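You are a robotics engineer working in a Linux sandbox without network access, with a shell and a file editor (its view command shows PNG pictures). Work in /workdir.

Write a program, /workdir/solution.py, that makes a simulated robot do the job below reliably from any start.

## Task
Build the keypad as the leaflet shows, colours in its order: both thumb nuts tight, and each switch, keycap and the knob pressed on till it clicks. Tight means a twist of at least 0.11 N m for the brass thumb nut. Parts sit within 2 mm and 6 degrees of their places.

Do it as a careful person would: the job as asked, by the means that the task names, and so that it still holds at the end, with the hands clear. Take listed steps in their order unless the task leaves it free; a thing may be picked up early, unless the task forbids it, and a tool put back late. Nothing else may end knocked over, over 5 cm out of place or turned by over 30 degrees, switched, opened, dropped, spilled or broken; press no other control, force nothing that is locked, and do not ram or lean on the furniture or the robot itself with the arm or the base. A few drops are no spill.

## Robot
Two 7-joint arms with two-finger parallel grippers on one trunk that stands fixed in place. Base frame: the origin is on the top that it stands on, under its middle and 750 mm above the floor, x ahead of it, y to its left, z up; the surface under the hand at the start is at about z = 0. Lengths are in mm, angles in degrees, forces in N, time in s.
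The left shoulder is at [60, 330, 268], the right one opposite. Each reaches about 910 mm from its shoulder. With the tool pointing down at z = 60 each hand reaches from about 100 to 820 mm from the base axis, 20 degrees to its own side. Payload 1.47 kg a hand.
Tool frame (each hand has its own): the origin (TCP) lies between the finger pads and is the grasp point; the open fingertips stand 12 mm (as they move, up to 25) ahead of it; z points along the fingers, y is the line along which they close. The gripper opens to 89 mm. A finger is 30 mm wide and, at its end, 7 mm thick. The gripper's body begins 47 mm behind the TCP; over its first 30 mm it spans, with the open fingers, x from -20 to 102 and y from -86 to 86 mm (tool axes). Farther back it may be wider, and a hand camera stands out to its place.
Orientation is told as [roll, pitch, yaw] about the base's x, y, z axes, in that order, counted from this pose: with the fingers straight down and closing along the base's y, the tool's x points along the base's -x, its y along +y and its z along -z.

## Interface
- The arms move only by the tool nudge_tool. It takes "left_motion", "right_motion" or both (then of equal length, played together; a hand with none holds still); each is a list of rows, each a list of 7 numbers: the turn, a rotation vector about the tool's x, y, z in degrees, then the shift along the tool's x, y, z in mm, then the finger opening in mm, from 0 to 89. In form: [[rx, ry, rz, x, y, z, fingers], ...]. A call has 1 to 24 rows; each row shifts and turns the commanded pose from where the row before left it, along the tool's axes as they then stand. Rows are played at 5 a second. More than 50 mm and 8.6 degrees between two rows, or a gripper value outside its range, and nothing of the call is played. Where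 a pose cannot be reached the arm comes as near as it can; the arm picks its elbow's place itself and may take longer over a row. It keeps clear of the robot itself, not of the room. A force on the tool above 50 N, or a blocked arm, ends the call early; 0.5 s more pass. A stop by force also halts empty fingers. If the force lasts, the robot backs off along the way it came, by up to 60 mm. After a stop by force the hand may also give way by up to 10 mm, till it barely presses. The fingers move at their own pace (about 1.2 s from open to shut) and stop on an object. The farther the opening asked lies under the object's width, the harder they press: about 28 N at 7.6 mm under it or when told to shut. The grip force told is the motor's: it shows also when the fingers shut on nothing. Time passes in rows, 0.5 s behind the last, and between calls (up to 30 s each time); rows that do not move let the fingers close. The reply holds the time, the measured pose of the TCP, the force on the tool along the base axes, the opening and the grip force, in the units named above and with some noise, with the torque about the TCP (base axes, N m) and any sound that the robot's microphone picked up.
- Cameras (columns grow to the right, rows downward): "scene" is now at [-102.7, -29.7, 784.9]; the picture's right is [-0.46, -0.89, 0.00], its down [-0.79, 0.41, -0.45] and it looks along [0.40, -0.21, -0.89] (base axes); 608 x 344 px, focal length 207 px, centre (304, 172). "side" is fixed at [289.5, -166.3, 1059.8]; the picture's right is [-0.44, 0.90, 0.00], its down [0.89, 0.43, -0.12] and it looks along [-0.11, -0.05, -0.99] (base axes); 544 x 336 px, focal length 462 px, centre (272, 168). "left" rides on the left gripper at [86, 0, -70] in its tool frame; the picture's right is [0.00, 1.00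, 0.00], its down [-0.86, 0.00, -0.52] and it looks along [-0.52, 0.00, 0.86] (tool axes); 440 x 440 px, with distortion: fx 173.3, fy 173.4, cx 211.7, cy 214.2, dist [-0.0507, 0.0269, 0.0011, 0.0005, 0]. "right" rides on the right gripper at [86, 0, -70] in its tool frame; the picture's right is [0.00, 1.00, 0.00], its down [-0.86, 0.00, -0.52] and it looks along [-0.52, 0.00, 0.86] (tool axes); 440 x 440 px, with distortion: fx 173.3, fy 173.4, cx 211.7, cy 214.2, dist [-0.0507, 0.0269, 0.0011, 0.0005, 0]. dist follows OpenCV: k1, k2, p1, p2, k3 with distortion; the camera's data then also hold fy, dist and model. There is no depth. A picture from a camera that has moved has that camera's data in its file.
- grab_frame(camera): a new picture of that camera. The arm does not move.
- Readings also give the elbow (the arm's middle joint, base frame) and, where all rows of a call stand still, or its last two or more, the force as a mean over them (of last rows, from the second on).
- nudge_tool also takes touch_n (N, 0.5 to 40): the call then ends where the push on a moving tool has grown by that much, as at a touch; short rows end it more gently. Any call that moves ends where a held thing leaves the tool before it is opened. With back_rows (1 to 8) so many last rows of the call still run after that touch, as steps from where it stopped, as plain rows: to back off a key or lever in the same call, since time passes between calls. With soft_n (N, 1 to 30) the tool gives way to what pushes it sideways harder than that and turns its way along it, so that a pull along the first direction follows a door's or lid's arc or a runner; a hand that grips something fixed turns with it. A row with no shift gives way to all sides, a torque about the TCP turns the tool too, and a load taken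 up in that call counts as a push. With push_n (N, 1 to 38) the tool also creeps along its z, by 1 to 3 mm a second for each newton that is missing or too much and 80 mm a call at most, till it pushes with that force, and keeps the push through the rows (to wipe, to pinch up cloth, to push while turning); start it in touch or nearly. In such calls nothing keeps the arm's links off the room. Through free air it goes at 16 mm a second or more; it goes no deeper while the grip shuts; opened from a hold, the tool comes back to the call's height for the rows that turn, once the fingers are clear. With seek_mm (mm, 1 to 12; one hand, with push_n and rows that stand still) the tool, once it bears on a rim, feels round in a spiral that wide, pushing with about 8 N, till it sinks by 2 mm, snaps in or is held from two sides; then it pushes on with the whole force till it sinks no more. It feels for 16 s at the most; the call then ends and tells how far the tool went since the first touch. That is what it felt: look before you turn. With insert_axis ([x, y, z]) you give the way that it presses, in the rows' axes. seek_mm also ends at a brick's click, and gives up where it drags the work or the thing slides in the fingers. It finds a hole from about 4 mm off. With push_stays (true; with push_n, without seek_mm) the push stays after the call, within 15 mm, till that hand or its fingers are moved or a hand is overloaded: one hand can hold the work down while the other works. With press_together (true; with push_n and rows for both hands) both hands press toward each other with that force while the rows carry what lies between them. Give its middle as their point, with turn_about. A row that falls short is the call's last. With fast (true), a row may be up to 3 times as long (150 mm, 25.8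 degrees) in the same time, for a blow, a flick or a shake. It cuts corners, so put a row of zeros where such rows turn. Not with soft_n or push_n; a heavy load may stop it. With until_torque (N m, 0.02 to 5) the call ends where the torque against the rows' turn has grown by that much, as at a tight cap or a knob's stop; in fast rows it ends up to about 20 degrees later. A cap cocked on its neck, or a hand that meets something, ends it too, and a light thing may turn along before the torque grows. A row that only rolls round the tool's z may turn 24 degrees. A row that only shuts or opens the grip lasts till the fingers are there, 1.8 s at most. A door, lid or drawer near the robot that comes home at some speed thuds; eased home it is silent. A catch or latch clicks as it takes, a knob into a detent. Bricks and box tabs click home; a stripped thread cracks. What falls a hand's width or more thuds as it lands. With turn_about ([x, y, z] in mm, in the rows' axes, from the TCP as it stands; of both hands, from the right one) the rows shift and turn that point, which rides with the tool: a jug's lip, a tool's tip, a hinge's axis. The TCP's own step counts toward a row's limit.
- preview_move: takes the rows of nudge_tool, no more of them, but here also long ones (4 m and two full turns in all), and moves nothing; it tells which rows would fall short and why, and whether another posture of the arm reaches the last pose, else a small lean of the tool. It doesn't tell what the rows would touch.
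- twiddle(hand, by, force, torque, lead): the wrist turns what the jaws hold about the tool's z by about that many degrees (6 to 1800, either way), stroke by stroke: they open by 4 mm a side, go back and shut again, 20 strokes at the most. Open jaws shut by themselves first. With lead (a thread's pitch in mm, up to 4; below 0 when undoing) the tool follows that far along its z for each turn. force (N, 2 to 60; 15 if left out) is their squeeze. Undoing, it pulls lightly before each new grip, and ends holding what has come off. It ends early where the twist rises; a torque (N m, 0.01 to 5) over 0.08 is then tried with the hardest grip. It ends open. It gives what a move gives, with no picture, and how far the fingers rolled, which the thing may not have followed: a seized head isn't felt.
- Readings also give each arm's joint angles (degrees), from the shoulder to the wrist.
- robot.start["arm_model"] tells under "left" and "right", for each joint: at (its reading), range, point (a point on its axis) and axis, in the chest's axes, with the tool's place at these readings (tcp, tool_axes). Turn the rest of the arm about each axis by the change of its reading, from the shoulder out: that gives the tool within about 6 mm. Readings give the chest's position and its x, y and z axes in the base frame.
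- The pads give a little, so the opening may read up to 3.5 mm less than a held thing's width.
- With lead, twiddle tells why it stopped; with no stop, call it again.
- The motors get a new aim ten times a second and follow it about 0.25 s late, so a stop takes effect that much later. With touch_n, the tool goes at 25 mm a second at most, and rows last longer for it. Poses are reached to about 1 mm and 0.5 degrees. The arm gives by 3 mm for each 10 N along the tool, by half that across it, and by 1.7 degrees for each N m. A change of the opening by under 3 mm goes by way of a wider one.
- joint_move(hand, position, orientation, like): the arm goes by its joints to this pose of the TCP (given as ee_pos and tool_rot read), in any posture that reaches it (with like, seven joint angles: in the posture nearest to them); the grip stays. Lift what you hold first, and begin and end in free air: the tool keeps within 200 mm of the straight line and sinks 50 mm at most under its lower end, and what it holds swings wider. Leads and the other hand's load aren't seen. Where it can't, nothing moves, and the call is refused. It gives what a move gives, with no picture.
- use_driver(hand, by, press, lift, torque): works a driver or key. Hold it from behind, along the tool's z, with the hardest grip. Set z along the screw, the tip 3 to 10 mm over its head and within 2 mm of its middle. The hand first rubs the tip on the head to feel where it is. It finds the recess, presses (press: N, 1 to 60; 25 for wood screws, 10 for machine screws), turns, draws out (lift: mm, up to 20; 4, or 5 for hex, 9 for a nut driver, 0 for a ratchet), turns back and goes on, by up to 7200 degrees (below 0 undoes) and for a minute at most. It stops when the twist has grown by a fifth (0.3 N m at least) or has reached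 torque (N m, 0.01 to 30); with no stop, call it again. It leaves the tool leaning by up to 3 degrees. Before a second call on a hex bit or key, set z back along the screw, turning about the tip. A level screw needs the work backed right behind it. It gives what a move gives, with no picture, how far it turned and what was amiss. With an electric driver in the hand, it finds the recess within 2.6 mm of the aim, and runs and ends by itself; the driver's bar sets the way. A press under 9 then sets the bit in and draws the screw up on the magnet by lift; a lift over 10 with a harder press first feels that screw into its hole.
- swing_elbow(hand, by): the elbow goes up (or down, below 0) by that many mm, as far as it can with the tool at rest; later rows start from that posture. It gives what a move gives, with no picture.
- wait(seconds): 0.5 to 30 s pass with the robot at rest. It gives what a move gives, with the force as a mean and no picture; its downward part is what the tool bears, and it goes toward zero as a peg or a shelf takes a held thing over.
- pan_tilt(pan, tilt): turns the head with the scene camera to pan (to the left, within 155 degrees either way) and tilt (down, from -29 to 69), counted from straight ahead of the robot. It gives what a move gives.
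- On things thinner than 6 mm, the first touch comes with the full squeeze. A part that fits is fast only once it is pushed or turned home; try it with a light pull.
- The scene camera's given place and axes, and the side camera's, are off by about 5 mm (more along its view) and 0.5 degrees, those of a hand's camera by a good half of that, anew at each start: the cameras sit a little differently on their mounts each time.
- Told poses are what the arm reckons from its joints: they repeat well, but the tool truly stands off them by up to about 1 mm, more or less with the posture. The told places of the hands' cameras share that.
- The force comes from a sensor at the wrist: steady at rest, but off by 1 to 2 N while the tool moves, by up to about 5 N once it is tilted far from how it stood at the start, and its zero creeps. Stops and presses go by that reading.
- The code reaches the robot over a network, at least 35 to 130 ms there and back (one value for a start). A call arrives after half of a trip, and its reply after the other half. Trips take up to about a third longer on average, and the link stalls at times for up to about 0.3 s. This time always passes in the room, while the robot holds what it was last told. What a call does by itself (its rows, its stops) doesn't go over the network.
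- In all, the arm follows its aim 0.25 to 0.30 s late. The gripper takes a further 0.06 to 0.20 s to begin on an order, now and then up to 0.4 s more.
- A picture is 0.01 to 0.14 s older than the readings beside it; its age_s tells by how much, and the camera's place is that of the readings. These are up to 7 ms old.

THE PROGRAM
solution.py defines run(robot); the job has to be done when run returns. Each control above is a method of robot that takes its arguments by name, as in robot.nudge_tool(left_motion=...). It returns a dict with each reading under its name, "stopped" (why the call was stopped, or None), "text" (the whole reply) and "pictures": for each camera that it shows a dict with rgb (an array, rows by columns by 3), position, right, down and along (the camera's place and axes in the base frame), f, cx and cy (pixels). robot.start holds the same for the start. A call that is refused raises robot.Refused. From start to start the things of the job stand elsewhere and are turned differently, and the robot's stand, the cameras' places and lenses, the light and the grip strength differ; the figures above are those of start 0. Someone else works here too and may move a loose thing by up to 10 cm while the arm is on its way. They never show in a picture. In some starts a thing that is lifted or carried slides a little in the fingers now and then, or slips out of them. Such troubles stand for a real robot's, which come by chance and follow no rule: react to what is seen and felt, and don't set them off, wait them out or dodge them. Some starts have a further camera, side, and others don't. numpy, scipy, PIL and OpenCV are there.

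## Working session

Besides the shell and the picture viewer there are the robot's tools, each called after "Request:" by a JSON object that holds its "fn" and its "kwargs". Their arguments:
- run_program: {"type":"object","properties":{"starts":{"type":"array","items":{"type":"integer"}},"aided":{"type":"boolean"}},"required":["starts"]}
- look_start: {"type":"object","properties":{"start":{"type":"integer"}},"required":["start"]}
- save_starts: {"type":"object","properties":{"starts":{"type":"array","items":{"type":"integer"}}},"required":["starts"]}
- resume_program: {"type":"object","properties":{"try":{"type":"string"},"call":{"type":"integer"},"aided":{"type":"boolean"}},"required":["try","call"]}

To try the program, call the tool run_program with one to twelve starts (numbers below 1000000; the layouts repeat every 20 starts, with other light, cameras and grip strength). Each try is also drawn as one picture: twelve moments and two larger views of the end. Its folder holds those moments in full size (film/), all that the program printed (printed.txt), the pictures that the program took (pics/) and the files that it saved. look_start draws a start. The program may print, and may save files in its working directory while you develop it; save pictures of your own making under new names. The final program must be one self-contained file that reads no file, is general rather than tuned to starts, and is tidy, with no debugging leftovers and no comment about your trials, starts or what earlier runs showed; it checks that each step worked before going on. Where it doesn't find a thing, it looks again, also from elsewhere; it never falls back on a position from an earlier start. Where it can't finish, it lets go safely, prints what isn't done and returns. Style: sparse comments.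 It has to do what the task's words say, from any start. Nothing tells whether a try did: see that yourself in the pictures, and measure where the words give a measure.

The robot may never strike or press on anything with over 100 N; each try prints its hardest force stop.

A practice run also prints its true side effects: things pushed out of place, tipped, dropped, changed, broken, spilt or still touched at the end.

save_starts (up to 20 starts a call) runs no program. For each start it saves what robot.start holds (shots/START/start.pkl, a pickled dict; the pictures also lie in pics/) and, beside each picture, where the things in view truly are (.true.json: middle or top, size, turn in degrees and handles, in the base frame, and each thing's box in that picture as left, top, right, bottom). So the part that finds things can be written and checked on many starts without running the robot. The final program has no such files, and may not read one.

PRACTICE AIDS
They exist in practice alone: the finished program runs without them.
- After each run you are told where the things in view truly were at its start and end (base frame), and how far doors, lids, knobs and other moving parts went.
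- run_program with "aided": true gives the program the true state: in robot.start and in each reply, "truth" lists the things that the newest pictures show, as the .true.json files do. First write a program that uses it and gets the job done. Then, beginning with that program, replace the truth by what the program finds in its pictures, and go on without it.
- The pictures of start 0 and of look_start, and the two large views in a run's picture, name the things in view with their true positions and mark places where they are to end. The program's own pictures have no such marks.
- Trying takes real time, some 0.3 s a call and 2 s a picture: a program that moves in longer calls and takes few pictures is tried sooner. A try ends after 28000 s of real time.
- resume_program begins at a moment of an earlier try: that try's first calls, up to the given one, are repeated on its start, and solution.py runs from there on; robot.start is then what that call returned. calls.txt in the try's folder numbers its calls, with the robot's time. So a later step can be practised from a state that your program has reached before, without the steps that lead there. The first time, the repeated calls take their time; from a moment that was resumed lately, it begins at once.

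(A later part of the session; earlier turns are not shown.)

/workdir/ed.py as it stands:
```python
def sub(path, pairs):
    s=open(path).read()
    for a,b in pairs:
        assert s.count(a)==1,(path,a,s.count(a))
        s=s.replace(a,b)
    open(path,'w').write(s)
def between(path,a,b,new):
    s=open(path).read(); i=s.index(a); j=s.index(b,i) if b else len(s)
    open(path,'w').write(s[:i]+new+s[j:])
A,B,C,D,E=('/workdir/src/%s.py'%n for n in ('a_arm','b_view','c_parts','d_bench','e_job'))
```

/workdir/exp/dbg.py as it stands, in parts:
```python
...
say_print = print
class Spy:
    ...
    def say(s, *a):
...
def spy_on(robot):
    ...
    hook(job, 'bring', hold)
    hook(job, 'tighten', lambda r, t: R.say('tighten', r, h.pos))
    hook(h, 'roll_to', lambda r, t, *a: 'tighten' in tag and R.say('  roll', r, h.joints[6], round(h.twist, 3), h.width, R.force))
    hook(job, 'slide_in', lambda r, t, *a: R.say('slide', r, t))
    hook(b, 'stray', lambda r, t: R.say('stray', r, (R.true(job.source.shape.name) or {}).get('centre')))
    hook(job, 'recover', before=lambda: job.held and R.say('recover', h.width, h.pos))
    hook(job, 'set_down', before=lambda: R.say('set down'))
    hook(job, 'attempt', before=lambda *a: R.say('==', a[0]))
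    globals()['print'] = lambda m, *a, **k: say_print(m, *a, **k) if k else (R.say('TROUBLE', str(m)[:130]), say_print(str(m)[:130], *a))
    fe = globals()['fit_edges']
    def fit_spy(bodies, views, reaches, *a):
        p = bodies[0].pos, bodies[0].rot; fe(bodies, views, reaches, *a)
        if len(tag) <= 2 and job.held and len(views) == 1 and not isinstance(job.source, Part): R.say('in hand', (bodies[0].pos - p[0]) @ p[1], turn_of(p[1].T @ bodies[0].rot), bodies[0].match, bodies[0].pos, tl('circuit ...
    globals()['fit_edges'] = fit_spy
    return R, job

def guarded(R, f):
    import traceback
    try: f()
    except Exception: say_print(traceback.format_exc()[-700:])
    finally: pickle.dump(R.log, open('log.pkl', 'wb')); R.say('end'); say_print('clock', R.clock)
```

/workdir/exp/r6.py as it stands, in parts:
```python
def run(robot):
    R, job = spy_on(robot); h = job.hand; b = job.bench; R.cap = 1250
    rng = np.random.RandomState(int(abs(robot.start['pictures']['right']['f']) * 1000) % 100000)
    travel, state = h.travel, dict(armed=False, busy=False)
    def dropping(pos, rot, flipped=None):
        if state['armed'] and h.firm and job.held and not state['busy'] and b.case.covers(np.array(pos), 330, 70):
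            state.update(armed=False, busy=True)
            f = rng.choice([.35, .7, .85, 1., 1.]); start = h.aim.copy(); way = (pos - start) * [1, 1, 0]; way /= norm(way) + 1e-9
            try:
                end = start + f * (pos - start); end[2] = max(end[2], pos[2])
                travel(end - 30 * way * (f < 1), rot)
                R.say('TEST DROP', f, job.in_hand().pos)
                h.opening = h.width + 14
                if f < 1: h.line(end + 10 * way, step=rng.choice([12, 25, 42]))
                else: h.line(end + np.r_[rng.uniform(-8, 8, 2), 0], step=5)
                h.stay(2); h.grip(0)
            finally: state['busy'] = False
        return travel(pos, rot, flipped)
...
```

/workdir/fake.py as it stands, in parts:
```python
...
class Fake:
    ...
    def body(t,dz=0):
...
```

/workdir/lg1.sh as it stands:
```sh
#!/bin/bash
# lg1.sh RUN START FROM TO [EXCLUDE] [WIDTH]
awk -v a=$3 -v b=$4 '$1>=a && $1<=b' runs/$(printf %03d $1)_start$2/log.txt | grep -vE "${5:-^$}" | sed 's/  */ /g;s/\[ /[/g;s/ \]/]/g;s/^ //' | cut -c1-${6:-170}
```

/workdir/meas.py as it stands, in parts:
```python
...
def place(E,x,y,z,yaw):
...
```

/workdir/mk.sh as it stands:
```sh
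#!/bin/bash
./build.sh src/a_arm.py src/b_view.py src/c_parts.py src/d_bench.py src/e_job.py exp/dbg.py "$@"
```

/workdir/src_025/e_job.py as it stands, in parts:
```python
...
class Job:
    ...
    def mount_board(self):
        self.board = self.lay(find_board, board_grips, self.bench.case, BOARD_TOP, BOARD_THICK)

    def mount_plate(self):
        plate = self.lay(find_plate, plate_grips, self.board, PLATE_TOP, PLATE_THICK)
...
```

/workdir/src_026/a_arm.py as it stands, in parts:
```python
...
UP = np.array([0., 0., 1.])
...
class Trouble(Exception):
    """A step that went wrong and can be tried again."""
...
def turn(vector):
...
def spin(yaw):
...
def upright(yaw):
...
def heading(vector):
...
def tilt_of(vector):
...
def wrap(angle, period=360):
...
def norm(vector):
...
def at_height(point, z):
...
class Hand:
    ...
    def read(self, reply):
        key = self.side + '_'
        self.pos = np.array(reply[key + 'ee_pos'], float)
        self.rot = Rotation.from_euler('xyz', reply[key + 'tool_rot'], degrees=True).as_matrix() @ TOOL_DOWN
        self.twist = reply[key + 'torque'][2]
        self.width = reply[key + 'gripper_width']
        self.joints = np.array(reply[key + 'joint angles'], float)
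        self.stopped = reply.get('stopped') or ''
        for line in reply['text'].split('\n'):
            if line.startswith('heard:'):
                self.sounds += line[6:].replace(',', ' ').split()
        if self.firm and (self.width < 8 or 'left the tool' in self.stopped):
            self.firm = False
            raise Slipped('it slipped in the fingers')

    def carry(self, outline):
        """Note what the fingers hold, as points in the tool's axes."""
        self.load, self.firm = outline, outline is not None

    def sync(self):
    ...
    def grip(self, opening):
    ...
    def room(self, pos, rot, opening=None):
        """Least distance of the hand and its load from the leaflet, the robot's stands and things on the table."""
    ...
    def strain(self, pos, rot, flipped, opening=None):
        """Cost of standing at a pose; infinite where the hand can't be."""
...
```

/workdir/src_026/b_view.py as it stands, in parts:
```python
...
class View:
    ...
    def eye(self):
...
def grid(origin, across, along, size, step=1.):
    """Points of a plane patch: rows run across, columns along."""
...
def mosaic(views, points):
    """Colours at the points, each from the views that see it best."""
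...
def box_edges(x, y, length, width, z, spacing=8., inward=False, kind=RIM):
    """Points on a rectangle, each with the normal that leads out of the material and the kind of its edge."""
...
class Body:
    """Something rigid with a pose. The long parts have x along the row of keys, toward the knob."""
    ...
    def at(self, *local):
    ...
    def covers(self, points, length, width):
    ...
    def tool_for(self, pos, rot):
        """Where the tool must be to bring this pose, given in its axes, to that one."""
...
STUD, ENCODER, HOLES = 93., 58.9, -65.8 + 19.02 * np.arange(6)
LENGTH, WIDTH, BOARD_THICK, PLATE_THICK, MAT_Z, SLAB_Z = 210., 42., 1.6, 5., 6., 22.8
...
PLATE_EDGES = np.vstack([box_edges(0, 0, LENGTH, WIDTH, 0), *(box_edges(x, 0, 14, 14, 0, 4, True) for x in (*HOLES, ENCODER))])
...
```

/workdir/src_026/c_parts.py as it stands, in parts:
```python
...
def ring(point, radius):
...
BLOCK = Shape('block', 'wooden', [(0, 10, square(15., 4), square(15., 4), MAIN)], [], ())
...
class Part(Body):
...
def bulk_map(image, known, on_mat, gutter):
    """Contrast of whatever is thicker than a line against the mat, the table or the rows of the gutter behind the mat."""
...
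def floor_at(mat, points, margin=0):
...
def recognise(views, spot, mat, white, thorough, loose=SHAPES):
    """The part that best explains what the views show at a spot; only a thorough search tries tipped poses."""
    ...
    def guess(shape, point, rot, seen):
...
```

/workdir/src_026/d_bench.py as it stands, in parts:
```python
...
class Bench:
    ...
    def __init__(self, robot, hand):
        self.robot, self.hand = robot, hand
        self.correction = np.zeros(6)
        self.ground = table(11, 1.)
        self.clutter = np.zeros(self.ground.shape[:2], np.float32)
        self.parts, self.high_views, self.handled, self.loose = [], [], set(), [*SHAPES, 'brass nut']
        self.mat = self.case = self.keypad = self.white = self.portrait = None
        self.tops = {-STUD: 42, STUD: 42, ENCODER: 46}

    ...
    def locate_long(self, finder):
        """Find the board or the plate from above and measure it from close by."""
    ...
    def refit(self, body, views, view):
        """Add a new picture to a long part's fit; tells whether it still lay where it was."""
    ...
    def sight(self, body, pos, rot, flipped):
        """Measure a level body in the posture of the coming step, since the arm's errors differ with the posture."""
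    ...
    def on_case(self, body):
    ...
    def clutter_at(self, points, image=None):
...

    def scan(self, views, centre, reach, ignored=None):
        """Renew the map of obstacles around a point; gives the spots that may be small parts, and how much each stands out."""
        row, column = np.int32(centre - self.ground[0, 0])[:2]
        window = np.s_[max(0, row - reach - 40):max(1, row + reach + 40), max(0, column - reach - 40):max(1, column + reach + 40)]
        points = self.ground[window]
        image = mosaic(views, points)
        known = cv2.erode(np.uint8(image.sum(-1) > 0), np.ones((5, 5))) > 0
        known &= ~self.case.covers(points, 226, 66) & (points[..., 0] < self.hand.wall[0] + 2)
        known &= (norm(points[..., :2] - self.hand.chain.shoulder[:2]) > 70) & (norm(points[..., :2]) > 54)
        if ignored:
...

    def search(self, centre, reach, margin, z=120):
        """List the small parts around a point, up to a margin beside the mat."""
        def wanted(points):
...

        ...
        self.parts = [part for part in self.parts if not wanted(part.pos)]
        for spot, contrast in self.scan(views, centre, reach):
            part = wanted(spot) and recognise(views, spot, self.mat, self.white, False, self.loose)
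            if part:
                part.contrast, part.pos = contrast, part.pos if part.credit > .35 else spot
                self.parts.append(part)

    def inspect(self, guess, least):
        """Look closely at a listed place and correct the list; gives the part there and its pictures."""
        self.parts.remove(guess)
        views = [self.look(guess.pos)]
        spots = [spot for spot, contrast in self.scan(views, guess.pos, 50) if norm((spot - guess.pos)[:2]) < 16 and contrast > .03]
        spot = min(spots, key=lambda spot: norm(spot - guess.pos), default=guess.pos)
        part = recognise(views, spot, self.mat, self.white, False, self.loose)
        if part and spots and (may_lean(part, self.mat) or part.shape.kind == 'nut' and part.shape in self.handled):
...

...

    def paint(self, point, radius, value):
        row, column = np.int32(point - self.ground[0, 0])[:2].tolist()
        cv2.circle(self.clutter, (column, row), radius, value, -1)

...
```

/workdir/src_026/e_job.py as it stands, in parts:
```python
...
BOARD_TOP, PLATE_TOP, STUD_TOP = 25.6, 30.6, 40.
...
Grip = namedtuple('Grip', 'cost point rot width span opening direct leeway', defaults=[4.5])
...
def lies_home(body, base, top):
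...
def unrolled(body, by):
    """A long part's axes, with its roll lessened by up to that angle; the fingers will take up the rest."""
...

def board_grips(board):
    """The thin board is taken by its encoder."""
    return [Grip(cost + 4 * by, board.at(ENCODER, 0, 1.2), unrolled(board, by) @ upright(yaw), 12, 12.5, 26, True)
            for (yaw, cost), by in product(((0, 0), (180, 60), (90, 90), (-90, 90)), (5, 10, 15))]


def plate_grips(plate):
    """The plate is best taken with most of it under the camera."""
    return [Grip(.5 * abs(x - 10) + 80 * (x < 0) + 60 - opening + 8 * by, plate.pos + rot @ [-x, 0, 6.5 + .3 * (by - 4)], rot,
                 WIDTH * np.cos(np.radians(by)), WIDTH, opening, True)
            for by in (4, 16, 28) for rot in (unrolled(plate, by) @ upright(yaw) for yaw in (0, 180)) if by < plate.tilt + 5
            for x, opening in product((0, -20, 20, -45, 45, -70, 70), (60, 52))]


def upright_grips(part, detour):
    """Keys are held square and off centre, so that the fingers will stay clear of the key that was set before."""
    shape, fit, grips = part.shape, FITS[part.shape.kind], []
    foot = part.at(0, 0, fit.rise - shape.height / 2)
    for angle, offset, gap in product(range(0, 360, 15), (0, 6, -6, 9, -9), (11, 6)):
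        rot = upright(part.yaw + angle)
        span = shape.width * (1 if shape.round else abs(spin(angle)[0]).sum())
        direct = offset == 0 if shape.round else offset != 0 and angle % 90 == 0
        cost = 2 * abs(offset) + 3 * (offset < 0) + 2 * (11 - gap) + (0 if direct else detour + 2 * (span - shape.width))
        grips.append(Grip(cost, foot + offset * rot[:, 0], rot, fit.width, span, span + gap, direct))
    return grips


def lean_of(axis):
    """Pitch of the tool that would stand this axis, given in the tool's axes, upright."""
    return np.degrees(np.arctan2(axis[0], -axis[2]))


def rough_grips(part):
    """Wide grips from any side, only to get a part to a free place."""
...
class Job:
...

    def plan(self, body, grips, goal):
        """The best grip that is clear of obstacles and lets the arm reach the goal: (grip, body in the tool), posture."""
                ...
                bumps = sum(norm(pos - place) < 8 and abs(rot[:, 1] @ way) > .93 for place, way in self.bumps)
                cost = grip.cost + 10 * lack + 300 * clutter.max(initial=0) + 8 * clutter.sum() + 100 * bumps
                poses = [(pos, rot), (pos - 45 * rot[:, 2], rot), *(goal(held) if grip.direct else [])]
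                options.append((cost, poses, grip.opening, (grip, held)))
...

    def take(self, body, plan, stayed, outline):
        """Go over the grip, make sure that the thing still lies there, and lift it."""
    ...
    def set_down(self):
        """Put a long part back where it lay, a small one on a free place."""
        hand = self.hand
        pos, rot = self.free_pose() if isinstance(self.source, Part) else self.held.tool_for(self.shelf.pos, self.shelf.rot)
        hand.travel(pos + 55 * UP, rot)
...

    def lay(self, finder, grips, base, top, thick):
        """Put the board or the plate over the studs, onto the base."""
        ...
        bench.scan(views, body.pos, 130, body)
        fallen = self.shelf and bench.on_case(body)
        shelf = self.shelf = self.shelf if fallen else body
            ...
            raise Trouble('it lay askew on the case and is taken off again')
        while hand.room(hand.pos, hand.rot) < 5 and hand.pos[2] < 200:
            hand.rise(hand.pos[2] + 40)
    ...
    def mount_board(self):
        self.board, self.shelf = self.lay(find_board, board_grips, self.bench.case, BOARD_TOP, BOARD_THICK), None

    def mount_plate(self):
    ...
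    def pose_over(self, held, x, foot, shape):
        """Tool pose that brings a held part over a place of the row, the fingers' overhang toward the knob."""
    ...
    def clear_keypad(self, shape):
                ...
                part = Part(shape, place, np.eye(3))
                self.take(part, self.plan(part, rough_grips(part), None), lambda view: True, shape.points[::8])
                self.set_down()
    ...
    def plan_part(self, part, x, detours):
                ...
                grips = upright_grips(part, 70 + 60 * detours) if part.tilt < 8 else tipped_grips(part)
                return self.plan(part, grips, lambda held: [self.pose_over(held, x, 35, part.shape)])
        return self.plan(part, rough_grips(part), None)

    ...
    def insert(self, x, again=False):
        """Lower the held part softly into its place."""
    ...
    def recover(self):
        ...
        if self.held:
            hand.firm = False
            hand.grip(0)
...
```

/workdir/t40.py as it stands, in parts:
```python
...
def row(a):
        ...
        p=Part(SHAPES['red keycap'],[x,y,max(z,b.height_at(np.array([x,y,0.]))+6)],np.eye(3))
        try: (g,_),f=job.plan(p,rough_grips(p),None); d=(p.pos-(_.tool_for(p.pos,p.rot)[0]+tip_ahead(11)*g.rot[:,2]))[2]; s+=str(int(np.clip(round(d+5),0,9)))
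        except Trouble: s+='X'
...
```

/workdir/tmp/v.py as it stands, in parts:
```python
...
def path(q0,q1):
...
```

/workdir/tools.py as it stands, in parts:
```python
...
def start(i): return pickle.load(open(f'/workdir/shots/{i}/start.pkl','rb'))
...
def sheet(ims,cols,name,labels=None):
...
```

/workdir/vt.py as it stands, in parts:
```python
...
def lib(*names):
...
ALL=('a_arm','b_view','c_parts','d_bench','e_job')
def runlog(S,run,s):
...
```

```bash
cd /workdir && for r in 21 22 23 24 25; do for d in $(ls -d runs/0${r}_* | sort -V); do echo -n "$r/${d##*start}: "; awk '/ took /{n++; t=$1} /TEST DROP/{td=1} /TROUBLE.*(slip|slid|left the|lost|dropp)/{printf "%s#%d(+%ds)%s ", $5 $6, n, $1-t, td?"T":""; td=0} END{printf "[%d lifts]", n}' $d/log.txt; echo -n " | "; done; echo; done | sed 's/://g' | fold -w 4000; ./lg1.sh 26 41 180 1300 'push|glide|fold|REFUSED|confirm|keypad|plan' 150 | grep -vE "inspect.*None" | cut -c1-140 | head -60
```

```text
21/4 [3 lifts] | 21/5 [2 lifts] | 21/9 [2 lifts] | 21/11 [2 lifts] | 21/15 [0 lifts] | 21/16 [0 lifts] | 21/18 [3 lifts] | 21/19 [2 lifts] | 
22/0 [2 lifts] | 22/2 [12 lifts] | 22/4 [18 lifts] | 22/5 [2 lifts] | 22/11 [0 lifts] | 22/15 [0 lifts] | 22/16 [4 lifts] | 22/19 [16 lifts] | 
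23/0 [0 lifts] | 
24/40 circuitboard#1(+7s) [5 lifts] | 24/42 [4 lifts] | 24/43 circuitboard#1(+1s) [8 lifts] | 24/44 [4 lifts] | 24/45 [3 lifts] | 24/46 [19 lifts] | 24/47 plateit#1(+60s) yellowswitch#8(+2s) [8 lifts] | 24/51 circuitboard#0(+82s) [0 lifts] | 24/54 [3 lifts] | 24/55 circuitboard#1(+2s) [1 lifts] | 24/56 [18 lifts] | 24/58 [19 lifts] | 
25/40 yellowswitch#7(+1s) [7 lifts] | 25/41 yellowswitch#8(+9s)T bluekeycap#18(+6s)T [19 lifts] | 25/43 yellowswitch#7(+8s)T bluekeycap#17(+7s)T [22 lifts] | 25/44 greenswitch#5(+2s) [5 lifts] | 25/45 yellowswitch#8(+5s)T bluekeycap#17(+5s)T [17 lifts] | 25/47 plateit#2(+13s) [2 lifts] | 25/48 yellowswitch#8(+8s)T bluekeycap#17(+5s)T [21 lifts] | 25/49 circuitboard#0(+130s) blueswitch#27(+5s) [27 lifts] | 25/50 yellowswitch#7(+8s)T bluekeycap#16(+7s)T [16 lifts] | 25/51 circuitboard#0(+77s) [0 lifts] | 25/54 [13 lifts] | 25/55 circuitboard#1(+2s) [17 lifts] | 
181 #131 sight [293.41 -284.84 26.06] -90.01 0.68 True
185 #134 refit True [235.7 -366.85 18.84] -87.43 4.55 0.83 ([236.0, -367.0, 16.0], -88.0, 4)
191 #138 took 42.1
192 #140 in hand [-0.5 0.42 -0.37] [-0. -0.26 0.24] 0.94 [293.98 -284.85 64.52] ([293.0, -285.0, 61.0], -90.0, 2)
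196 #142 * nudge_tool {'touch_n': 3} [292.5, -330.9, 50.8] [0.8, 0.7, -0.4] stopped in row 11 : touch
196 #142 release [292.5 -330.9 50.8] [0.8 0.7 -0.4] [293.18 -285.16 33.06] 0.31
210 #150 measure 0.41 [292.5 -286.02 31.39] -89.95 0.35 [0.74] ([293.0, -286.0, 28.0], -90.0, 0)
210 #150 == white switch
241 #181 search 8.78 [251.21 -284.65 6.] 600 40 67 white switch 0.00 162 -585, red switch 0.77 195 34, wooden block 0.64 199 -365, white swi
254 #184 inspect 0.57 white switch 1 white switch [314.38 5.06 13.6] tilt 0 m 0.9 e 0.4 err [0.38 0.06 -0.4] 0.1 0
266 #191 took 13.7
269 #193 TEST DROP 0.85 [253.07 -188.87 69.19]
273 #196 TROUBLE white switch: it slipped in the fingers
273 #196 recover 0.0 [293.1 -195.1 94.]
276 #199 stray None [290.0, -120.0, 14.0]
285 #209 search 1.6 [293.14 -188.58 11.] 130 130 75 white switch 0.00 162 -585, red switch 0.77 195 34, wooden block 0.64 199 -365, brass nu
366 #248 inspect 0.3 white keycap 1 white keycap [309.01 -540.19 12.] tilt 0 m 0.88 e 0.66 err [0.01 -0.19 0.] 0.6 0
424 #299 search 11.89 [251.21 -284.65 6.] 600 130 120 110 white keycap 0.08 60 7, black knob 0.22 157 -584, red switch 0.83 194 34, wooden b
514 #337 inspect 14.15 white switch 3 wooden block [199.14 -200.06 11.] tilt 0 m 0.7 e 0.2
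568 #356 inspect 0.31 white keycap 1 white keycap [309.22 -540.17 12.] tilt 0 m 0.88 e 0.69 err [0.22 -0.17 0.] 1.3 0
679 #438 search 24.08 [251.21 -284.65 6.] 600 130 90 158 black knob 0.03 53 -414, white switch -0.02 55 -457, black knob 0.37 153 -582, whit
728 #455 inspect 17.29 black knob 3 black knob [155.69 -582.8 11.56] tilt 22 m 0.55 e 0.43
776 #473 inspect 13.77 brass nut 3 yellow keycap [288.19 42.38 12.] tilt 0 m 0.54 e 0.36 err [0.19 0.38 0.] 1.4 0
790 #475 inspect 0.26 blue switch 1 blue switch [307.93 -111.15 13.6] tilt 0 m 0.71 e 0.28 err [0.93 -0.15 -0.4] 0.5 0
797 #478 inspect 0.58 white keycap 1 white keycap [309.09 -539.97 12.] tilt 0 m 0.88 e 0.61 err [0.09 0.03 0.] 0.8 0
938 #561 * nudge_tool {} [206.1, -239.8, 152.1] [0.2, 0.6, 0.9] stopped in row 4 : the arm was blocked (arm near the robot's body)
940 #563 * nudge_tool {} [192.1, -214.8, 161.9] [0.4, 0.6, 1.0] stopped in row 2 : the arm was blocked (arm near the robot's body)
941 #564 * nudge_tool {} [191.9, -214.8, 162.5] [0.0, 0.6, 1.5] stopped in row 2 : the arm was blocked (arm near the robot's body)
942 #565 * nudge_tool {} [191.9, -214.8, 162.5] [-0.1, 0.4, 1.2] stopped in row 1 : the arm was blocked (arm near the robot's body)
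942 #566 * nudge_tool {} [191.9, -214.8, 162.4] [-0.2, 0.8, 1.2] stopped in row 1 : the arm was blocked (arm near the robot's body)
947 #570 search 13.18 [251.21 -284.65 6.] 600 130 140 198 white switch 0.12 60 6, white keycap 0.12 161 -585, red switch 0.74 194 34, wooden
963 #573 inspect 0.39 purple switch 1 purple switch [234.83 -548.95 13.6] tilt 0 m 0.77 e 0.17 err [-0.17 0.05 -0.4] 0.0 0
986 #589 inspect 13.13 brass nut 3 yellow keycap [288.31 42.32 12.75] tilt 0 m 0.67 e 0.41 err [0.31 0.32 0.75] 1.2 0
1000 #591 inspect 0.29 blue switch 1 blue switch [307.78 -111.21 13.6] tilt 0 m 0.81 e 0.3 err [0.78 -0.21 -0.4] 1.2 0
1056 #617 inspect 0.54 white keycap 1 white keycap [309.07 -540.14 12.] tilt 0 m 0.89 e 0.58 err [0.07 -0.14 0.] 0.5 0
1060 #620 STUCK white switch the white switch is not to be seen
1060 #620 == purple keycap
1066 #626 inspect 0.38 purple keycap 1 purple keycap [303.75 -66.94 12.] tilt 0 m 0.85 e 0.16 err [-0.25 0.06 0.] 0.2 0
1075 #633 took 17.6
1076 #634 TEST DROP 0.7 [298.34 -220.27 67.93]
1080 #637 TROUBLE purple keycap: it slipped in the fingers
1080 #637 recover 0.0 [296.2 -265.3 90.6]
1084 #640 stray [280.49 -228.64 37.8] [283.0, -224.0, 37.0]
1094 #647 took 17.6
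1094 #647 set down
1101 #650 * nudge_tool {'touch_n': 3} [199.6, -59.5, 34.8] [0.3, 1.2, 2.1] stopped in row 5 : touch
1101 #650 release [199.6 -59.5 34.8] [0.3 1.2 2.1] [199.6 -59.54 13.1] 0.22
1109 #657 inspect 0.29 purple keycap 1 purple keycap [195.51 -57.04 12.] tilt 0 m 0.87 e 0.2 err [0.51 -0.04 0.] 0.2 0
1119 #664 took 17.6
1124 #668 slide -1.5 0.11
1125 #669 hold err [-0.51 0.02 0.13] 1
1127 #670 release [292.1 -264.4 67.1] [0.4 1.2 0.8] [292.11 -258.15 43.92] 0.2
1147 #686 TROUBLE purple keycap: it slipped in the fingers
1147 #686 recover 0.0 [292.6 -264.1 67.1]
1149 #688 * nudge_tool {} [292.5, -264.0, 76.5] [0.5, 0.9, 1.1] stopped in row 1 : the held thing left the tool
1153 #691 stray [295.81 -260.97 37.81] [295.0, -259.0, 37.0]
1162 #698 took 24.2
1162 #698 set down
1171 #701 release [300.3 -19.4 35.2] [0.4 1.1 1.4] [300.31 -19.42 12.91] 0.1
1180 #708 inspect 0.21 purple keycap 1 purple keycap [299.94 -18.79 12.] tilt 0 m 0.84 e 0.19 err [-0.06 0.21 0.] 0.5 0
```

```bash
cd /workdir && ./lg1.sh 26 46 205 440 'push|glide|fold|REFUSED|confirm|keypad|sight|refit|measure|TROUBLE' 110 | head -12; ./lg1.sh 26 55 215 300 'push|glide|fold|REFUSED|TROUBLE' 130 | head -5; ls runs/026_start46/pics | tail -3; cat t31.py | head -20
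```

```text
206 #119 plan 0.04 [70. -0. 20.21] open 60 direct True flip True yaw -86.17
217 #130 * nudge_tool {'touch_n': 4} [241.6, -530.8, 36.9] [0.3, -0.3, 2.0] stopped in row 5 : touch
230 #138 plan 0.04 [70. 0. 20.38] open 60 direct True flip True yaw -86.13
239 #148 * nudge_tool {'touch_n': 4} [241.3, -531.7, 37.0] [-0.3, -0.6, 1.9] stopped in row 5 : touch
251 #156 plan 0.05 [70. -0. 20.36] open 60 direct True flip True yaw -86.16
260 #166 * nudge_tool {'touch_n': 4} [241.4, -531.8, 37.3] [0.2, -0.3, 2.0] stopped in row 4 : touch
272 #174 plan 0.05 [70. -0. 20.42] open 60 direct True flip True yaw -86.11
281 #184 * nudge_tool {'touch_n': 4} [241.4, -532.1, 37.2] [-0.4, -0.6, 1.9] stopped in row 5 : touch
293 #192 plan 0.04 [70. -0. 20.6] open 60 direct True flip True yaw -86.25
304 #202 * nudge_tool {'touch_n': 4} [241.4, -531.5, 36.8] [-0.1, -0.2, 2.0] stopped in row 4 : touch
316 #210 plan 0.04 [70. 0. 20.16] open 60 direct True flip True yaw -86.21
325 #220 * nudge_tool {'touch_n': 4} [241.2, -530.8, 36.7] [0.0, -0.2, 1.9] stopped in row 5 : touch
215 #139 measure 0.44 [344.95 -364.4 13.71] -93.06 24.52 [0.24] ([298.0, -182.0, 41.0], -91.0, 36)
236 #153 measure 0.31 [299.88 -183.38 43.19] -90.9 35.67 [0.89] ([298.0, -182.0, 41.0], -91.0, 36)
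246 #159 measure 0.34 [299.94 -183.25 42.6] -90.84 35.39 [0.91] ([298.0, -182.0, 41.0], -91.0, 36)
256 #165 measure 0.3 [299.82 -183.43 43.01] -90.84 35.6 [0.93] ([298.0, -182.0, 41.0], -91.0, 36)
266 #171 measure 0.32 [299.72 -183.27 42.57] -90.75 35.4 [0.88] ([298.0, -182.0, 41.0], -91.0, 36)
350_right.png
352_right.json
352_right.png
from vt import *
import sys
S=lib(*ALL); globals().update(S)
ims=[]
for run,s,t0,t1,p in eval(sys.argv[1]):
    L=runlog(S,run,s); p=np.array(p,float); row=[]
    V=[l['v'] for l in L if t0<=l['clock']<=t1]
    for v in V[-4:]:
        r=int(v.focal[0]*19/norm(v.eye-p)); c=v.project(p)
        g=c+np.stack(np.meshgrid(np.linspace(-r,r,150),np.linspace(-r,r,150)),-1)
        row.append(cv2.remap(v.rgb,np.float32(g),None,cv2.INTER_CUBIC))
    ims+=row+[np.zeros((150,150,3))]*(4-len(row))
sheet(ims,8,'a')
```

```bash
cd /workdir && python3 - <<'EOF'
from vt import *
S=lib(*ALL); globals().update(S)
L=runlog(S,26,46); V=[l['v'] for l in L if 'measure' in l['tag'] and 198<l['clock']<207]
a=mosaic(V,grid(np.array([170.,-600,11]),*np.eye(3)[:2],(180,280),.4))
L=runlog(S,26,41); V=[l['v'] for l in L if 277<l['clock']<286]
b=mosaic(V,grid(np.array([170.,-260,11]),*np.eye(3)[:2],(180,280),.4))
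sheet([a,b],2,'a')
EOF
```

```text
(no output)
```

View /workdir/tmp/a.png

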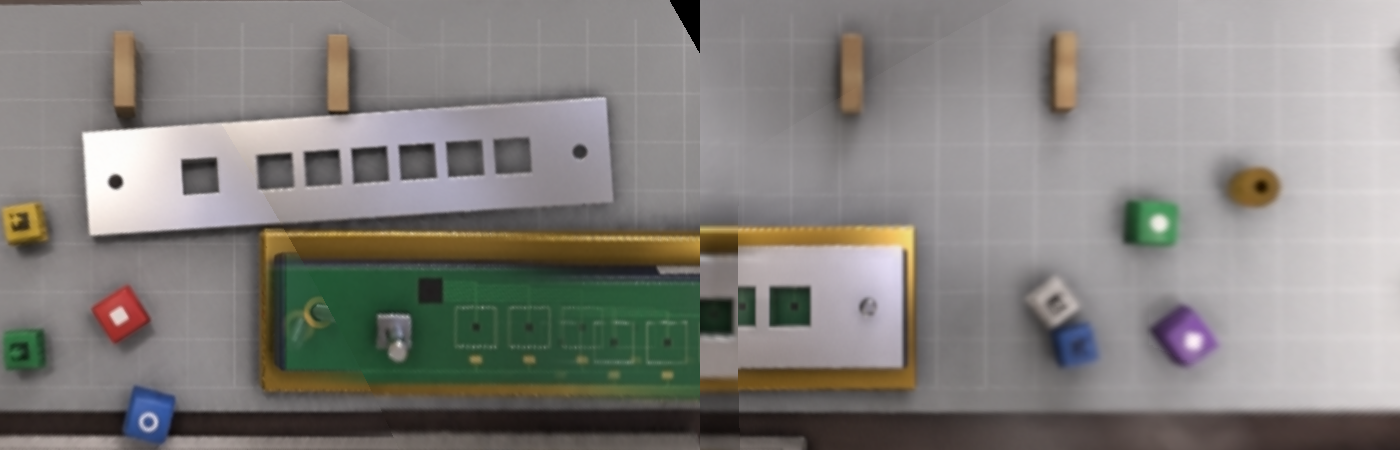

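```bash
cd /workdir && cat > /tmp/e4.py <<'EOF'
import sys; sys.path.insert(0,'/workdir')
from ed import *
between(E,'def board_grips(board):','def upright_grips','''def board_grips(board):
    """The thin board is taken by its encoder or, where there is no room for that, aslant by the shaft."""
    grips = [Grip(cost + 4 * by, board.at(ENCODER, 0, 1.2), unrolled(board, by) @ upright(yaw), 12, 12.5, 26, True)
             for (yaw, cost), by in product(((0, 0), (180, 60), (90, 90), (-90, 90)), (5, 10, 15))]
    for yaw, pitch in product((90, -90), (0, 20, -20, 36, -36, 50, -50)):
        rot = board.rot @ upright(yaw) @ turn([0, pitch, 0])
        grips.append(Grip(400 + abs(pitch), board.at(ENCODER, 0, 6.5 + abs(pitch) / 7.5), rot, 6, 12.5, 22, False))
    return grips


def plate_grips(plate):
    """The plate is taken across, with most of it under the camera; else the fingers' corners pinch a web between two holes."""
    grips = [Grip(.5 * abs(x - 10) + 80 * (x < 0) + 60 - opening + 8 * (by - 4), plate.pos + rot @ [-x, 0, 5.3 + .3 * by], rot,
                  WIDTH * np.cos(np.radians(by)), WIDTH, opening, by == 4)
             for by in (4, 16, 28) for rot in (unrolled(plate, by) @ upright(yaw) for yaw in (0, 180)) if by < plate.tilt + 5
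             for x, opening in product((0, -20, 20, -40, 40, -55, 55, -70, 70), (60, 52))]
    for web, yaw, pitch in product(HOLES[2:5] + 9.5, (90, -90), (25, -25, 38, -38)):
        rot = plate.rot @ upright(yaw) @ turn([0, pitch, 0])
        grips.append(Grip(350 + 3 * abs(web), plate.at(web, 0, 2.4) + rot @ [np.copysign(9.4, pitch), 0, 5], rot, 5, 6, 12, False))
    return grips


def laid(held, shelf):
    """Tool pose that brings a long part onto a shelf; a steep lean is left to the part rather than to the tool."""
    rot = shelf.rot @ held.rot.T
    if tilt_of(-rot[:, 2]) > 21:
        rot = upright(heading(rot[:, 1]) - 90)
    return shelf.pos - rot @ held.pos, rot


''')
sub(E,[("*(goal(held) if grip.direct else [])]","*goal(grip, held)]"),
("def plan(self, body, grips, goal):","def plan(self, body, grips, goal=lambda grip, held: []):"),
("+ 100 * bumps","+ 200 * bumps"),
("self.held.tool_for(self.shelf.pos, self.shelf.rot)","laid(self.held, self.shelf)"),
('"""Put a long part back where it lay, a small one on a free place."""','"""Put a long part on its shelf, a small one on a free place."""'),
("self.plan(part, rough_grips(part), None), lambda","self.plan(part, rough_grips(part)), lambda"),
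("lambda held: [self.pose_over(held, x, 35, part.shape)])","lambda grip, held: [self.pose_over(held, x, 35, part.shape)] * grip.direct)"),
("return self.plan(part, rough_grips(part), None)","return self.plan(part, rough_grips(part))"),
("        self.board, self.shelf = self.lay(find_board, board_grips, self.bench.case, BOARD_TOP, BOARD_THICK), None\n",
 "        self.board = self.lay(find_board, board_grips, self.bench.case, BOARD_TOP, BOARD_THICK)\n        self.bench.tops[ENCODER] = 46\n"),
])
between(E,"        fallen = self.shelf and","        while hand.room",'''        askew, case = bench.on_case(body), bench.case
        spare = Body(at_height(case.at(0, -95, 0), MAT_Z + thick), spin(case.yaw + wrap(body.yaw - case.yaw) // 90 % 3 // 1 * 0))

        def over_studs(held, z, x=0., y=0.):
            return held.tool_for(at_height(base.at(x, y, 0), z), spin(base.yaw))

        def goal(grip, held):
            pos, rot = over_studs(held, top) if grip.direct and not askew else laid(held, spare)
            return [(pos, rot), (pos + 45 * UP, rot)]

        plan = (grip, held), flipped = self.plan(body, grips(body), goal)
        self.shelf = body if grip.direct and not askew else spare
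        if self.shelf is body:
            bench.sight(base, *over_studs(held, 60), flipped)
        self.take(body, plan, lambda view: bench.refit(body, views, view), box_edges(0, 0, LENGTH + 4, WIDTH + 4, -thick, 20)[:, :3])
        if self.shelf is spare:
            raise Trouble('it lay badly and is first put in front of the case')
'''.replace("spin(case.yaw + wrap(body.yaw - case.yaw) // 90 % 3 // 1 * 0)","spin(body.yaw - wrap(body.yaw - case.yaw, 180))"))
sub(A,[("        if self.firm and (self.width < 8 or 'left the tool' in self.stopped):\n            self.firm = False\n",
        "        if self.least_width and (self.width < self.least_width or 'left the tool' in self.stopped):\n            self.least_width = 0\n"),
("        self.load, self.firm = outline, outline is not None\n","        self.load, self.least_width = outline, 0 if outline is None else min(8, .7 * self.width)\n")])
sub(E,[("hand.firm = False","hand.least_width = 0")])
sub(D,[("{-STUD: 42, STUD: 42, ENCODER: 46}","{-STUD: 42, STUD: 42}")])
between(D,"    def scan(self","    def search(self",'''    def window(self, centre, reach):
        row, column = np.int32(centre - self.ground[0, 0])[:2]
        return np.s_[max(0, row - reach):max(1, row + reach), max(0, column - reach):max(1, column + reach)]

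    def scan(self, views, centre, reach, ignored=None):
        """Renew the map of obstacles around a point."""
        window = self.window(centre, reach + 40)
        points = self.ground[window]
        image = mosaic(views, points)
        known = cv2.erode(np.uint8(image.sum(-1) > 0), np.ones((5, 5))) > 0
        known &= ~self.case.covers(points, 226, 66) & (points[..., 0] < self.hand.wall[0] + 2)
        known &= (norm(points[..., :2] - self.hand.chain.shoulder[:2]) > 70) & (norm(points[..., :2]) > 54)
        if ignored:
            known &= ~ignored.covers(points, LENGTH + 12, WIDTH + 12)
        bulk = bulk_map(image, known, floor_at(self.mat, points) > 0, abs(points[:, 0, 0] - self.hand.wall[0] + 7) < 11)
        fresh = known & (norm((points - centre)[..., :2]) < reach)
        self.clutter[window][fresh] = bulk[fresh]

    def spots(self, centre, reach):
        """Places in the map, apart from the listed parts, that may be small parts; and how much each stands out."""
        window, bulk = self.window(centre, reach + 20), self.clutter.copy()
        for part in self.parts:
            if part.credit > .5 and part.shape is not BLOCK:
                self.paint(part.pos, 12, 0, bulk)
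        points, energy = self.ground[window], cv2.GaussianBlur(bulk[window], (0, 0), 5.5)
        peaks = (norm((points - centre)[..., :2]) < reach) & (energy == cv2.dilate(energy, np.ones((19, 19)))) & (energy > .08)
        return [(spot, peak - np.percentile(self.clutter_at(ring(spot, 17), bulk), 75)) for spot, peak in zip(points[peaks], energy[peaks])]

''')
between(D,"        for spot, contrast in self.scan(views, centre, reach):","    def inspect(self",'''        self.scan(views, centre, reach)
        seen = []
        for _ in range(2):  # a part that touches another only stands out once that one is listed
            for spot, contrast in self.spots(centre, reach):
                if wanted(spot) and all(norm(spot - other) > 6 for other in seen):
                    seen.append(spot)
                    part = recognise(views, spot, self.mat, self.white, False, self.loose)
                    if part and all(norm(other.pos - part.pos) > 8 or other.credit < part.credit for other in self.parts):
                        part.contrast, part.pos = contrast, part.pos if part.credit > .35 else spot
                        self.parts = [other for other in self.parts if norm(other.pos - part.pos) > 8] + [part]

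''')
sub(D,[("        spots = [spot for spot, contrast in self.scan(views, guess.pos, 50) if norm((spot - guess.pos)[:2]) < 16 and contrast > .03]\n",
"        self.scan(views, guess.pos, 50)\n        spots = [spot for spot, contrast in self.spots(guess.pos, 16) if contrast > .03]\n"),
("def paint(self, point, radius, value):","def paint(self, point, radius, value, image=None):"),
("cv2.circle(self.clutter, (column","cv2.circle(self.clutter if image is None else image, (column")])
sub('/workdir/exp/r6.py',[("h.firm","h.least_width"),("int(abs(robot.start['pictures']['right']['f']) * 1000) % 100000","int(robot.start['pictures']['right']['rgb'].sum()) % 100000")])
EOF
python3 /tmp/e4.py; grep -n "firm" src/*.py exp/dbg.py fake.py; sed -i "s/rough_grips(p),None)/rough_grips(p))/" t40.py; sed -n 50,100p fake.py
```

```text
src/d_bench.py:246:    def confirm(self, part, views, view):
src/e_job.py:297:            self.take(part, plan, lambda view: part.credit < .3 or bench.confirm(part, views, view), part.shape.points[::8])
exp/dbg.py:56:    hook(b, 'confirm', lambda r, t, p, *a: R.say('confirm', r, *vs(p)))
fake.py:61:    b.locate_long=locate_long; b.scan=lambda *a:None; b.refit=b.confirm=lambda *a:True; b.track_keypad=lambda *a:None
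    def explore():
        b.overview(); b.case=Body([293.1,yp+125,22.8],spin(-90)); b.mat=Body([250.9,yp+125,6],spin(-90)); job.hand.wall=b.mat.at(-130,94,0)
        for p in parts: b.paint(p.pos,9,.3)
        for a in (180,270,0,60): b.look(b.case.pos,105,0,-90+a)
    b.explore=explore; b.read_leaflet=lambda:('green','red','yellow','blue','white','purple'); b.snap=lambda:type('V',(),dict(sharpness=lambda s,p:0,eye=np.ones(3),sees=lambda s,p:np.zeros(1),project=lambda s,p:0,hide=lambda s,p:0))()
    def locate_long(f):
        if f is find_board:
            t=[t for t in T if t['name']=='circuit board'][0]; o=Body(np.array(t['centre'])-[0,0,8],spin(t['yaw'])); R.grab=11.5
        else: o=Body([199,yp,21],spin(-90)); R.grab=42
        b.measure([o]); o.match=1; return o,[]
    NS['fit_edges']=lambda bs,*a:[setattr(o,'match',1) for o in bs]; job.slide_in=lambda v:0
    b.locate_long=locate_long; b.scan=lambda *a:None; b.refit=b.confirm=lambda *a:True; b.track_keypad=lambda *a:None
    def find(name):
        c=[p for p in b.parts+parts if p.shape.name==name]
        if not c: c=[Part(SHAPES[name],[250,yp+350,6+SHAPES[name].height/2],np.eye(3))]; parts.append(c[0])
        p=c[0]
        if p in parts: parts.remove(p); b.parts.append(p)
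        elif not p.visits: p.pos[2]=6+p.shape.height/2; out.append('shift '+name)
        p.visits+=1; p.match=p.edge=.9
        b.look(p.pos); R.grab=FITS[p.shape.kind].width; return p,[]
    b.find=find
    fold=job.hand.fold; job.hand.fold=lambda f:(out.append('fold'),fold(f))[1]
    NS['print']=lambda s:out.append(s)
    try: undone=job.build(); job.withdraw()
    except Exception: undone=traceback.format_exc()[-600:]
    return i,R.n,undone,out,R.warn[:2]
if __name__=='__main__':
    with mp.Pool(2) as P:
        for r in P.imap(one,map(int,sys.argv[1:]) if sys.argv[1:] else range(20)): print(*r)
```

```bash
cd /workdir && sed -i 's/turn(\[0,roll,0\])@spin(yaw)); body.match=0/turn([0,roll,0])@spin(yaw),PLATE_EDGES); body.match=0/' t44.py && timeout 280 python3 t44.py; sed -i 's/if part.credit > .5 and part.shape is not BLOCK/if part.credit > .2 and part.shape is not BLOCK/' src/d_bench.py; cat >> t45.py <<'EOF'
    if t0!=214:
        w=b.window(np.array([295,-115,0]),45); ims=globals().setdefault('ims',[]); ims+=[up(mosaic(V,b.ground[w]),3),up(np.dstack([b.clutter[w]*800]*3),3)]
sheet(ims,4,'a')
EOF
timeout 280 python3 t45.py | tr ',' '\n' | grep -E " (2[7-9]|3[01])[0-9] -1[0-3][0-9]|^[0-9]" | tr '\n' ','
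```

```text
board -310 r6f   r6    D12f  X     D12f  D12f  D12f  D12   D12f  D12f  r6f   D12f  r6f   D12f  D12f 
board -410 X     r6f   D12   X     X     D12f  r6f   D12f  X     D12f  D12f  D12f  X     r6f   X    
board -510 r6f   X     D12   X     D12f  D12f  D12f  D12f  D12f  D12   D12f  r6f   r6f   D12f  X    
plate -310 X     X     r5f   r5f   r40f  D41f  D41   D41   r5f   D41f  D41f  D41   D41   r5f   D41f 
plate -410 X     X     X     r5f   r40f  D41f  D41f  D41f  r5f   D41f  D41f  D41f  D41f  r5f   D41f 
plate -510 X     X     r5f   r5f   r37f  r40f  D41f  D41f  r5f   D41   D41f  r5f   r5f   r5f   D41f 
3 1.7 white switch -0.11 200 -201, blue switch 0.28 306 -114, white switch 0.72 290 -119,14 10.1 white keycap 0.03 162 -585, blue keycap 0.44 303 -123,15 10.4 white keycap 0.08 60 7, blue switch 0.24 306 -112, white switch 0.61 290 -119,
```

View /workdir/tmp/a.png

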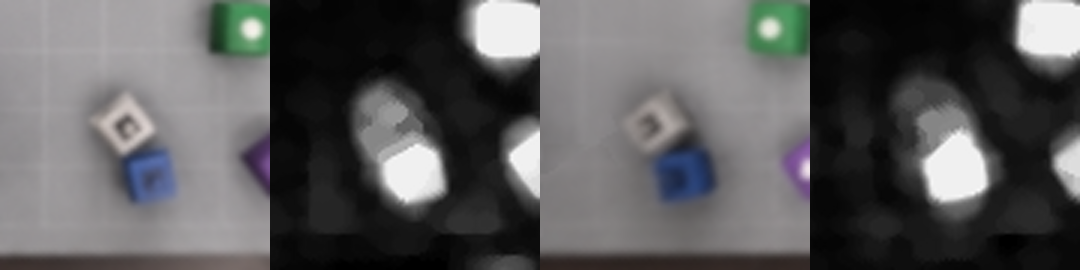

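```bash
cd /workdir && python3 - <<'EOF'
from ed import *
sub(D,[("def spots(self, centre, reach):","def spots(self, centre, reach, least):"),
("if part.credit > .2 and part.shape is not BLOCK","if part.credit > least and part.shape is not BLOCK"),
("in self.spots(centre, reach):","in self.spots(centre, reach, -1):"),("self.spots(guess.pos, 16)","self.spots(guess.pos, 16, .2)")])
EOF
cat > t46.py <<'EOF'
from fake import *
yp=-410
for kind,x,dy,z,roll,yaw in (('board',332,0,14,36,-90),('board',299,0,42,36,-90),('board',252,0,16,-36,-90),('plate',332,0,17.4,36,-90),('plate',336,-120,17.4,-30,-90)):
        R=Fake(0); job=R.job=Job(R); b=job.bench; h=job.hand
        b.case=Body([292.5,yp+125,22.8],spin(-90)); b.mat=Body([250.9,yp+125,6],spin(-90)); job.hand.wall=b.mat.at(-130,94,0)
        body=Body([x,yp+125+dy,z],turn([0,roll,0])@spin(yaw),PLATE_EDGES); body.match=0
        b.locate_long=lambda f:(body,[]); b.scan=lambda *a:None; b.sight=lambda *a:None
        def ch(options):
            print(kind,x,roll,len(options))
            for c,poses,op,(g,held) in options:
                if not g.direct and (kind=='board' or g.width==5 and abs(g.point[1]-body.pos[1])<5): print('  ',round(c),g.rot[:,2].round(2),round(heading(g.rot[:,0])),[round(h.room(*p,op)) for p in poses],[[min(999,round(min(1e4,h.strain(*p,f,op)))) for p in poses] for f in (False,True)])
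            raise Stuck
        h.choose=ch
        with suppress(Stuck): job.lay(None,board_grips if kind=='board' else plate_grips,b.case,25.6,1.6)
EOF
python3 t46.py | sed 's/999/X/g;s/  */ /g' | awk '!/\[\[X, X.*\[X, X/ || c++%4==0' | head -60
```

```text
board 332 36 24
 400 [-0.59 0. -0.81] 180 [-47, -50, -26, -26] [[X, X, X, X], [X, X, X, X]]
 420 [-0.28 0. -0.96] 180 [0, 11, -62, -62] [[X, 42, X, X], [X, 13, X, X]]
 436 [ 0. 0. -1.] 180 [4, 26, -20, -20] [[57, 34, X, X], [27, 10, X, X]]
 450 [ 0.24 0. -0.97] 180 [6, 37, -16, -16] [[X, X, X, X], [33, 18, X, X]]
 400 [-0.59 0. -0.81] 0 [-96, -101, 30, 30] [[X, X, X, X], [X, X, X, 50]]
 436 [-0.95 -0. -0.31] 0 [-170, -198, 23, 23] [[X, X, X, X], [X, X, X, 51]]
board 299 36 26
 420 [-0.83 0. -0.56] 180 [-69, -85, 5, 5] [[X, X, 57, 55], [X, X, 26, 36]]
 420 [-0.28 0. -0.96] 180 [43, 54, -62, -62] [[34, 34, X, X], [5, 5, X, X]]
 436 [ 0. 0. -1.] 180 [46, 69, -20, -20] [[34, 34, X, X], [18, 5, X, X]]
 450 [ 0.24 0. -0.97] 180 [48, 46, -16, -16] [[X, X, X, X], [17, 15, X, X]]
 420 [-0.28 0. -0.96] 0 [-21, -10, -50, -50] [[X, X, X, X], [X, X, X, X]]
 436 [ 0. 0. -1.] 0 [9, 31, 36, 36] [[16, 3, X, X], [62, 16, X, 50]]
 450 [ 0.24 0. -0.97] 0 [38, 62, 39, 39] [[X, X, X, X], [50, 46, X, 50]]
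board 252 -36 26
 400 [ 0.59 0. -0.81] 180 [-50, -63, -26, -26] [[X, X, X, X], [X, X, X, X]]
 436 [-0. 0. -1.] 180 [20, 20, -32, -32] [[X, X, X, X], [11, 7, X, X]]
 450 [-0.24 0. -0.97] 180 [40, 51, -35, -35] [[34, 34, X, X], [5, 12, X, X]]
 450 [ 1. 0. -0.07] 180 [-96, -93, -16, -16] [[X, X, X, X], [X, X, X, X]]
 420 [ 0.28 -0. -0.96] 0 [5, -7, 26, 69] [[X, X, 6, 3], [43, X, 20, 45]]
 436 [-0. -0. -1.] 0 [48, 70, 23, 23] [[X, X, X, X], [35, 10, X, 51]]
 450 [ 1. 0. -0.07] 0 [-59, -35, 39, 39] [[X, X, X, X], [X, X, X, 50]]
 450 [-0.24 -0. -0.97] 0 [23, 35, 20, 20] [[3, 3, X, X], [23, 40, X, 51]]
plate 332 36 24
 352 [-0.19 0. -0.98] 180 [-5, 9, -16, -16] [[X, 49, X, X], [X, 16, X, X]]
 352 [ 0.03 0. -1. ] 180 [-4, 20, -15, -15] [[X, 38, X, X], [X, 8, X, X]]
 352 [-0.87 -0. -0.48] 0 [-133, -146, 29, 29] [[X, X, X, X], [X, X, 26, 26]]
plate 336 -30 16
 397 [ 0.93 0. -0.37] 180 [-62, -45, -15, -15] [[X, X, X, X], [X, X, X, X]]
```

```bash
cd /workdir && python3 - <<'EOF'
from ed import *
sub(E,[('''(90, -90), (25, -25, 38, -38)):
        rot = plate.rot @ upright(yaw) @ turn([0, pitch, 0])
        grips.append(Grip(350 + 3 * abs(web), plate.at(web, 0, 2.4) + rot @ [np.copysign(9.4, pitch), 0, 5], rot, 5, 6, 12, False))
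''','''(90, -90), (25, -25, 38, -38, 52, -52)):
        rot, (across, deep, _) = plate.rot @ upright(yaw) @ turn([0, pitch, 0]), 7 * spin(abs(pitch))[:, 0]
        point = plate.at(web, 0, 0) + rot @ [np.copysign(16.4 - across, pitch), 0, deep - .4]
        grips.append(Grip(350 + 3 * abs(web), point, rot, 5, 6, 12, False))
''')])
between(E,"    def lay(self","        while hand.room",'''    def plan_long(self, body, grips, goal):
        """How to take a long part: straight to its goal or, if it lies badly, to a shelf in front of the case."""
        case, askew = self.bench.case, self.bench.on_case(body)

        def poses(grip, held):
            pos, rot = goal(held) if grip.direct and not askew else laid(held, shelf)
            return [(pos, rot), (pos + 45 * UP, rot)]

        for x, yaw in product((0, -125, 125, -200), (0, 180)):
            shelf = Body(at_height(case.at(x, -90, 0), MAT_Z + 2), spin(body.yaw - wrap(body.yaw - case.yaw, 180) + yaw))
            with suppress(Trouble):
                plan = self.plan(body, grips, poses)
                self.shelf = body if plan[0][0].direct and not askew else shelf
                return plan
        raise Trouble('the fingers cannot get at it')

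    def lay(self, finder, grips, base, top, thick):
        """Put the board or the plate over the studs, onto the base."""
        hand, bench = self.hand, self.bench
        body, views = bench.locate_long(finder)
        if lies_home(body, base, top):
            return body
        bench.scan(views, body.pos, 130, body)

        def over_studs(held, z=top, x=0., y=0.):
            return held.tool_for(at_height(base.at(x, y, 0), z), spin(base.yaw))

        plan = (_, held), flipped = self.plan_long(body, grips(body), over_studs)
        if self.shelf is body:
            bench.sight(base, *over_studs(held, 60), flipped)
        self.take(body, plan, lambda view: bench.refit(body, views, view), box_edges(0, 0, LENGTH + 4, WIDTH + 4, -thick, 20)[:, :3])
        if self.shelf is not body:
            raise Trouble('it lay badly and is first put in front of the case')
''')
EOF
timeout 500 python3 t44.py
```

```text
board -310 r6f   r6    D12f  the f D12f  D12f  D12f  D12   D12f  D12f  r6f   D12f  r6f   D12f  D12f 
board -410 r6f   r6f   D12   the f D12   D12f  r6f   D12f  r6f   D12f  D12f  D12f  r6f   r6f   the f
board -510 r6f   r6f   D12   the f D12f  D12f  D12f  D12f  D12f  D12   D12f  r6f   r6f   D12f  the f
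plate -310 the f the f r5f   r5f   r40f  D41f  D41   D41   r5f   D41f  D41f  D41   D41   r5f   D41f 
plate -410 the f the f r5f   r5f   r40f  D41f  D41f  D41f  r5f   D41f  D41f  D41f  D41f  r5f   D41f 
plate -510 the f the f r5f   r5f   r37f  r40f  D41f  D41f  r5f   D41   D41f  r5f   r5f   r5f   D41f 
```

```bash
cd /workdir && sed -i 's/R.cap = 1250/R.cap = 900/; s/\[.35, .7, .85, 1., 1.\]/[.35, .6, .8, .9, 1.]/' exp/r6.py && python3 - <<'EOF'
from ed import *
sub('/workdir/exp/dbg.py',[("say_print(traceback.format_exc()[-700:])","say_print('cap' if R.clock > R.cap else traceback.format_exc()[-700:])"),
("(R.say('TROUBLE', str(m)[:130]), say_print(str(m)[:130], *a))","R.say('TROUBLE', str(m)[:130])")])
EOF
./mk.sh exp/r6.py && timeout 300 python3 fake.py 0 15 2>&1 | tail -5 | cut -c1-200
```

```text
  File "<string>", line 1480, in lay
  File "<string>", line 1455, in plan_long
  File "<string>", line 1078, in on_case
TypeError: 'NoneType' object is not subscriptable
 [] []
```

```bash
cd /workdir && sed -i "s/b.measure(\[o\]); o.match=1/o.edges=PLATE_EDGES; b.measure([o]); o.match=1/" fake.py && timeout 300 python3 fake.py 0 15 2>&1 | tail -5 | cut -c1-200
```

```text
0 418 [] ['fold'] []
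15 460 [] ['fold', 'fold', 'shift red switch', 'fold', 'shift green keycap', 'shift yellow keycap'] []
```

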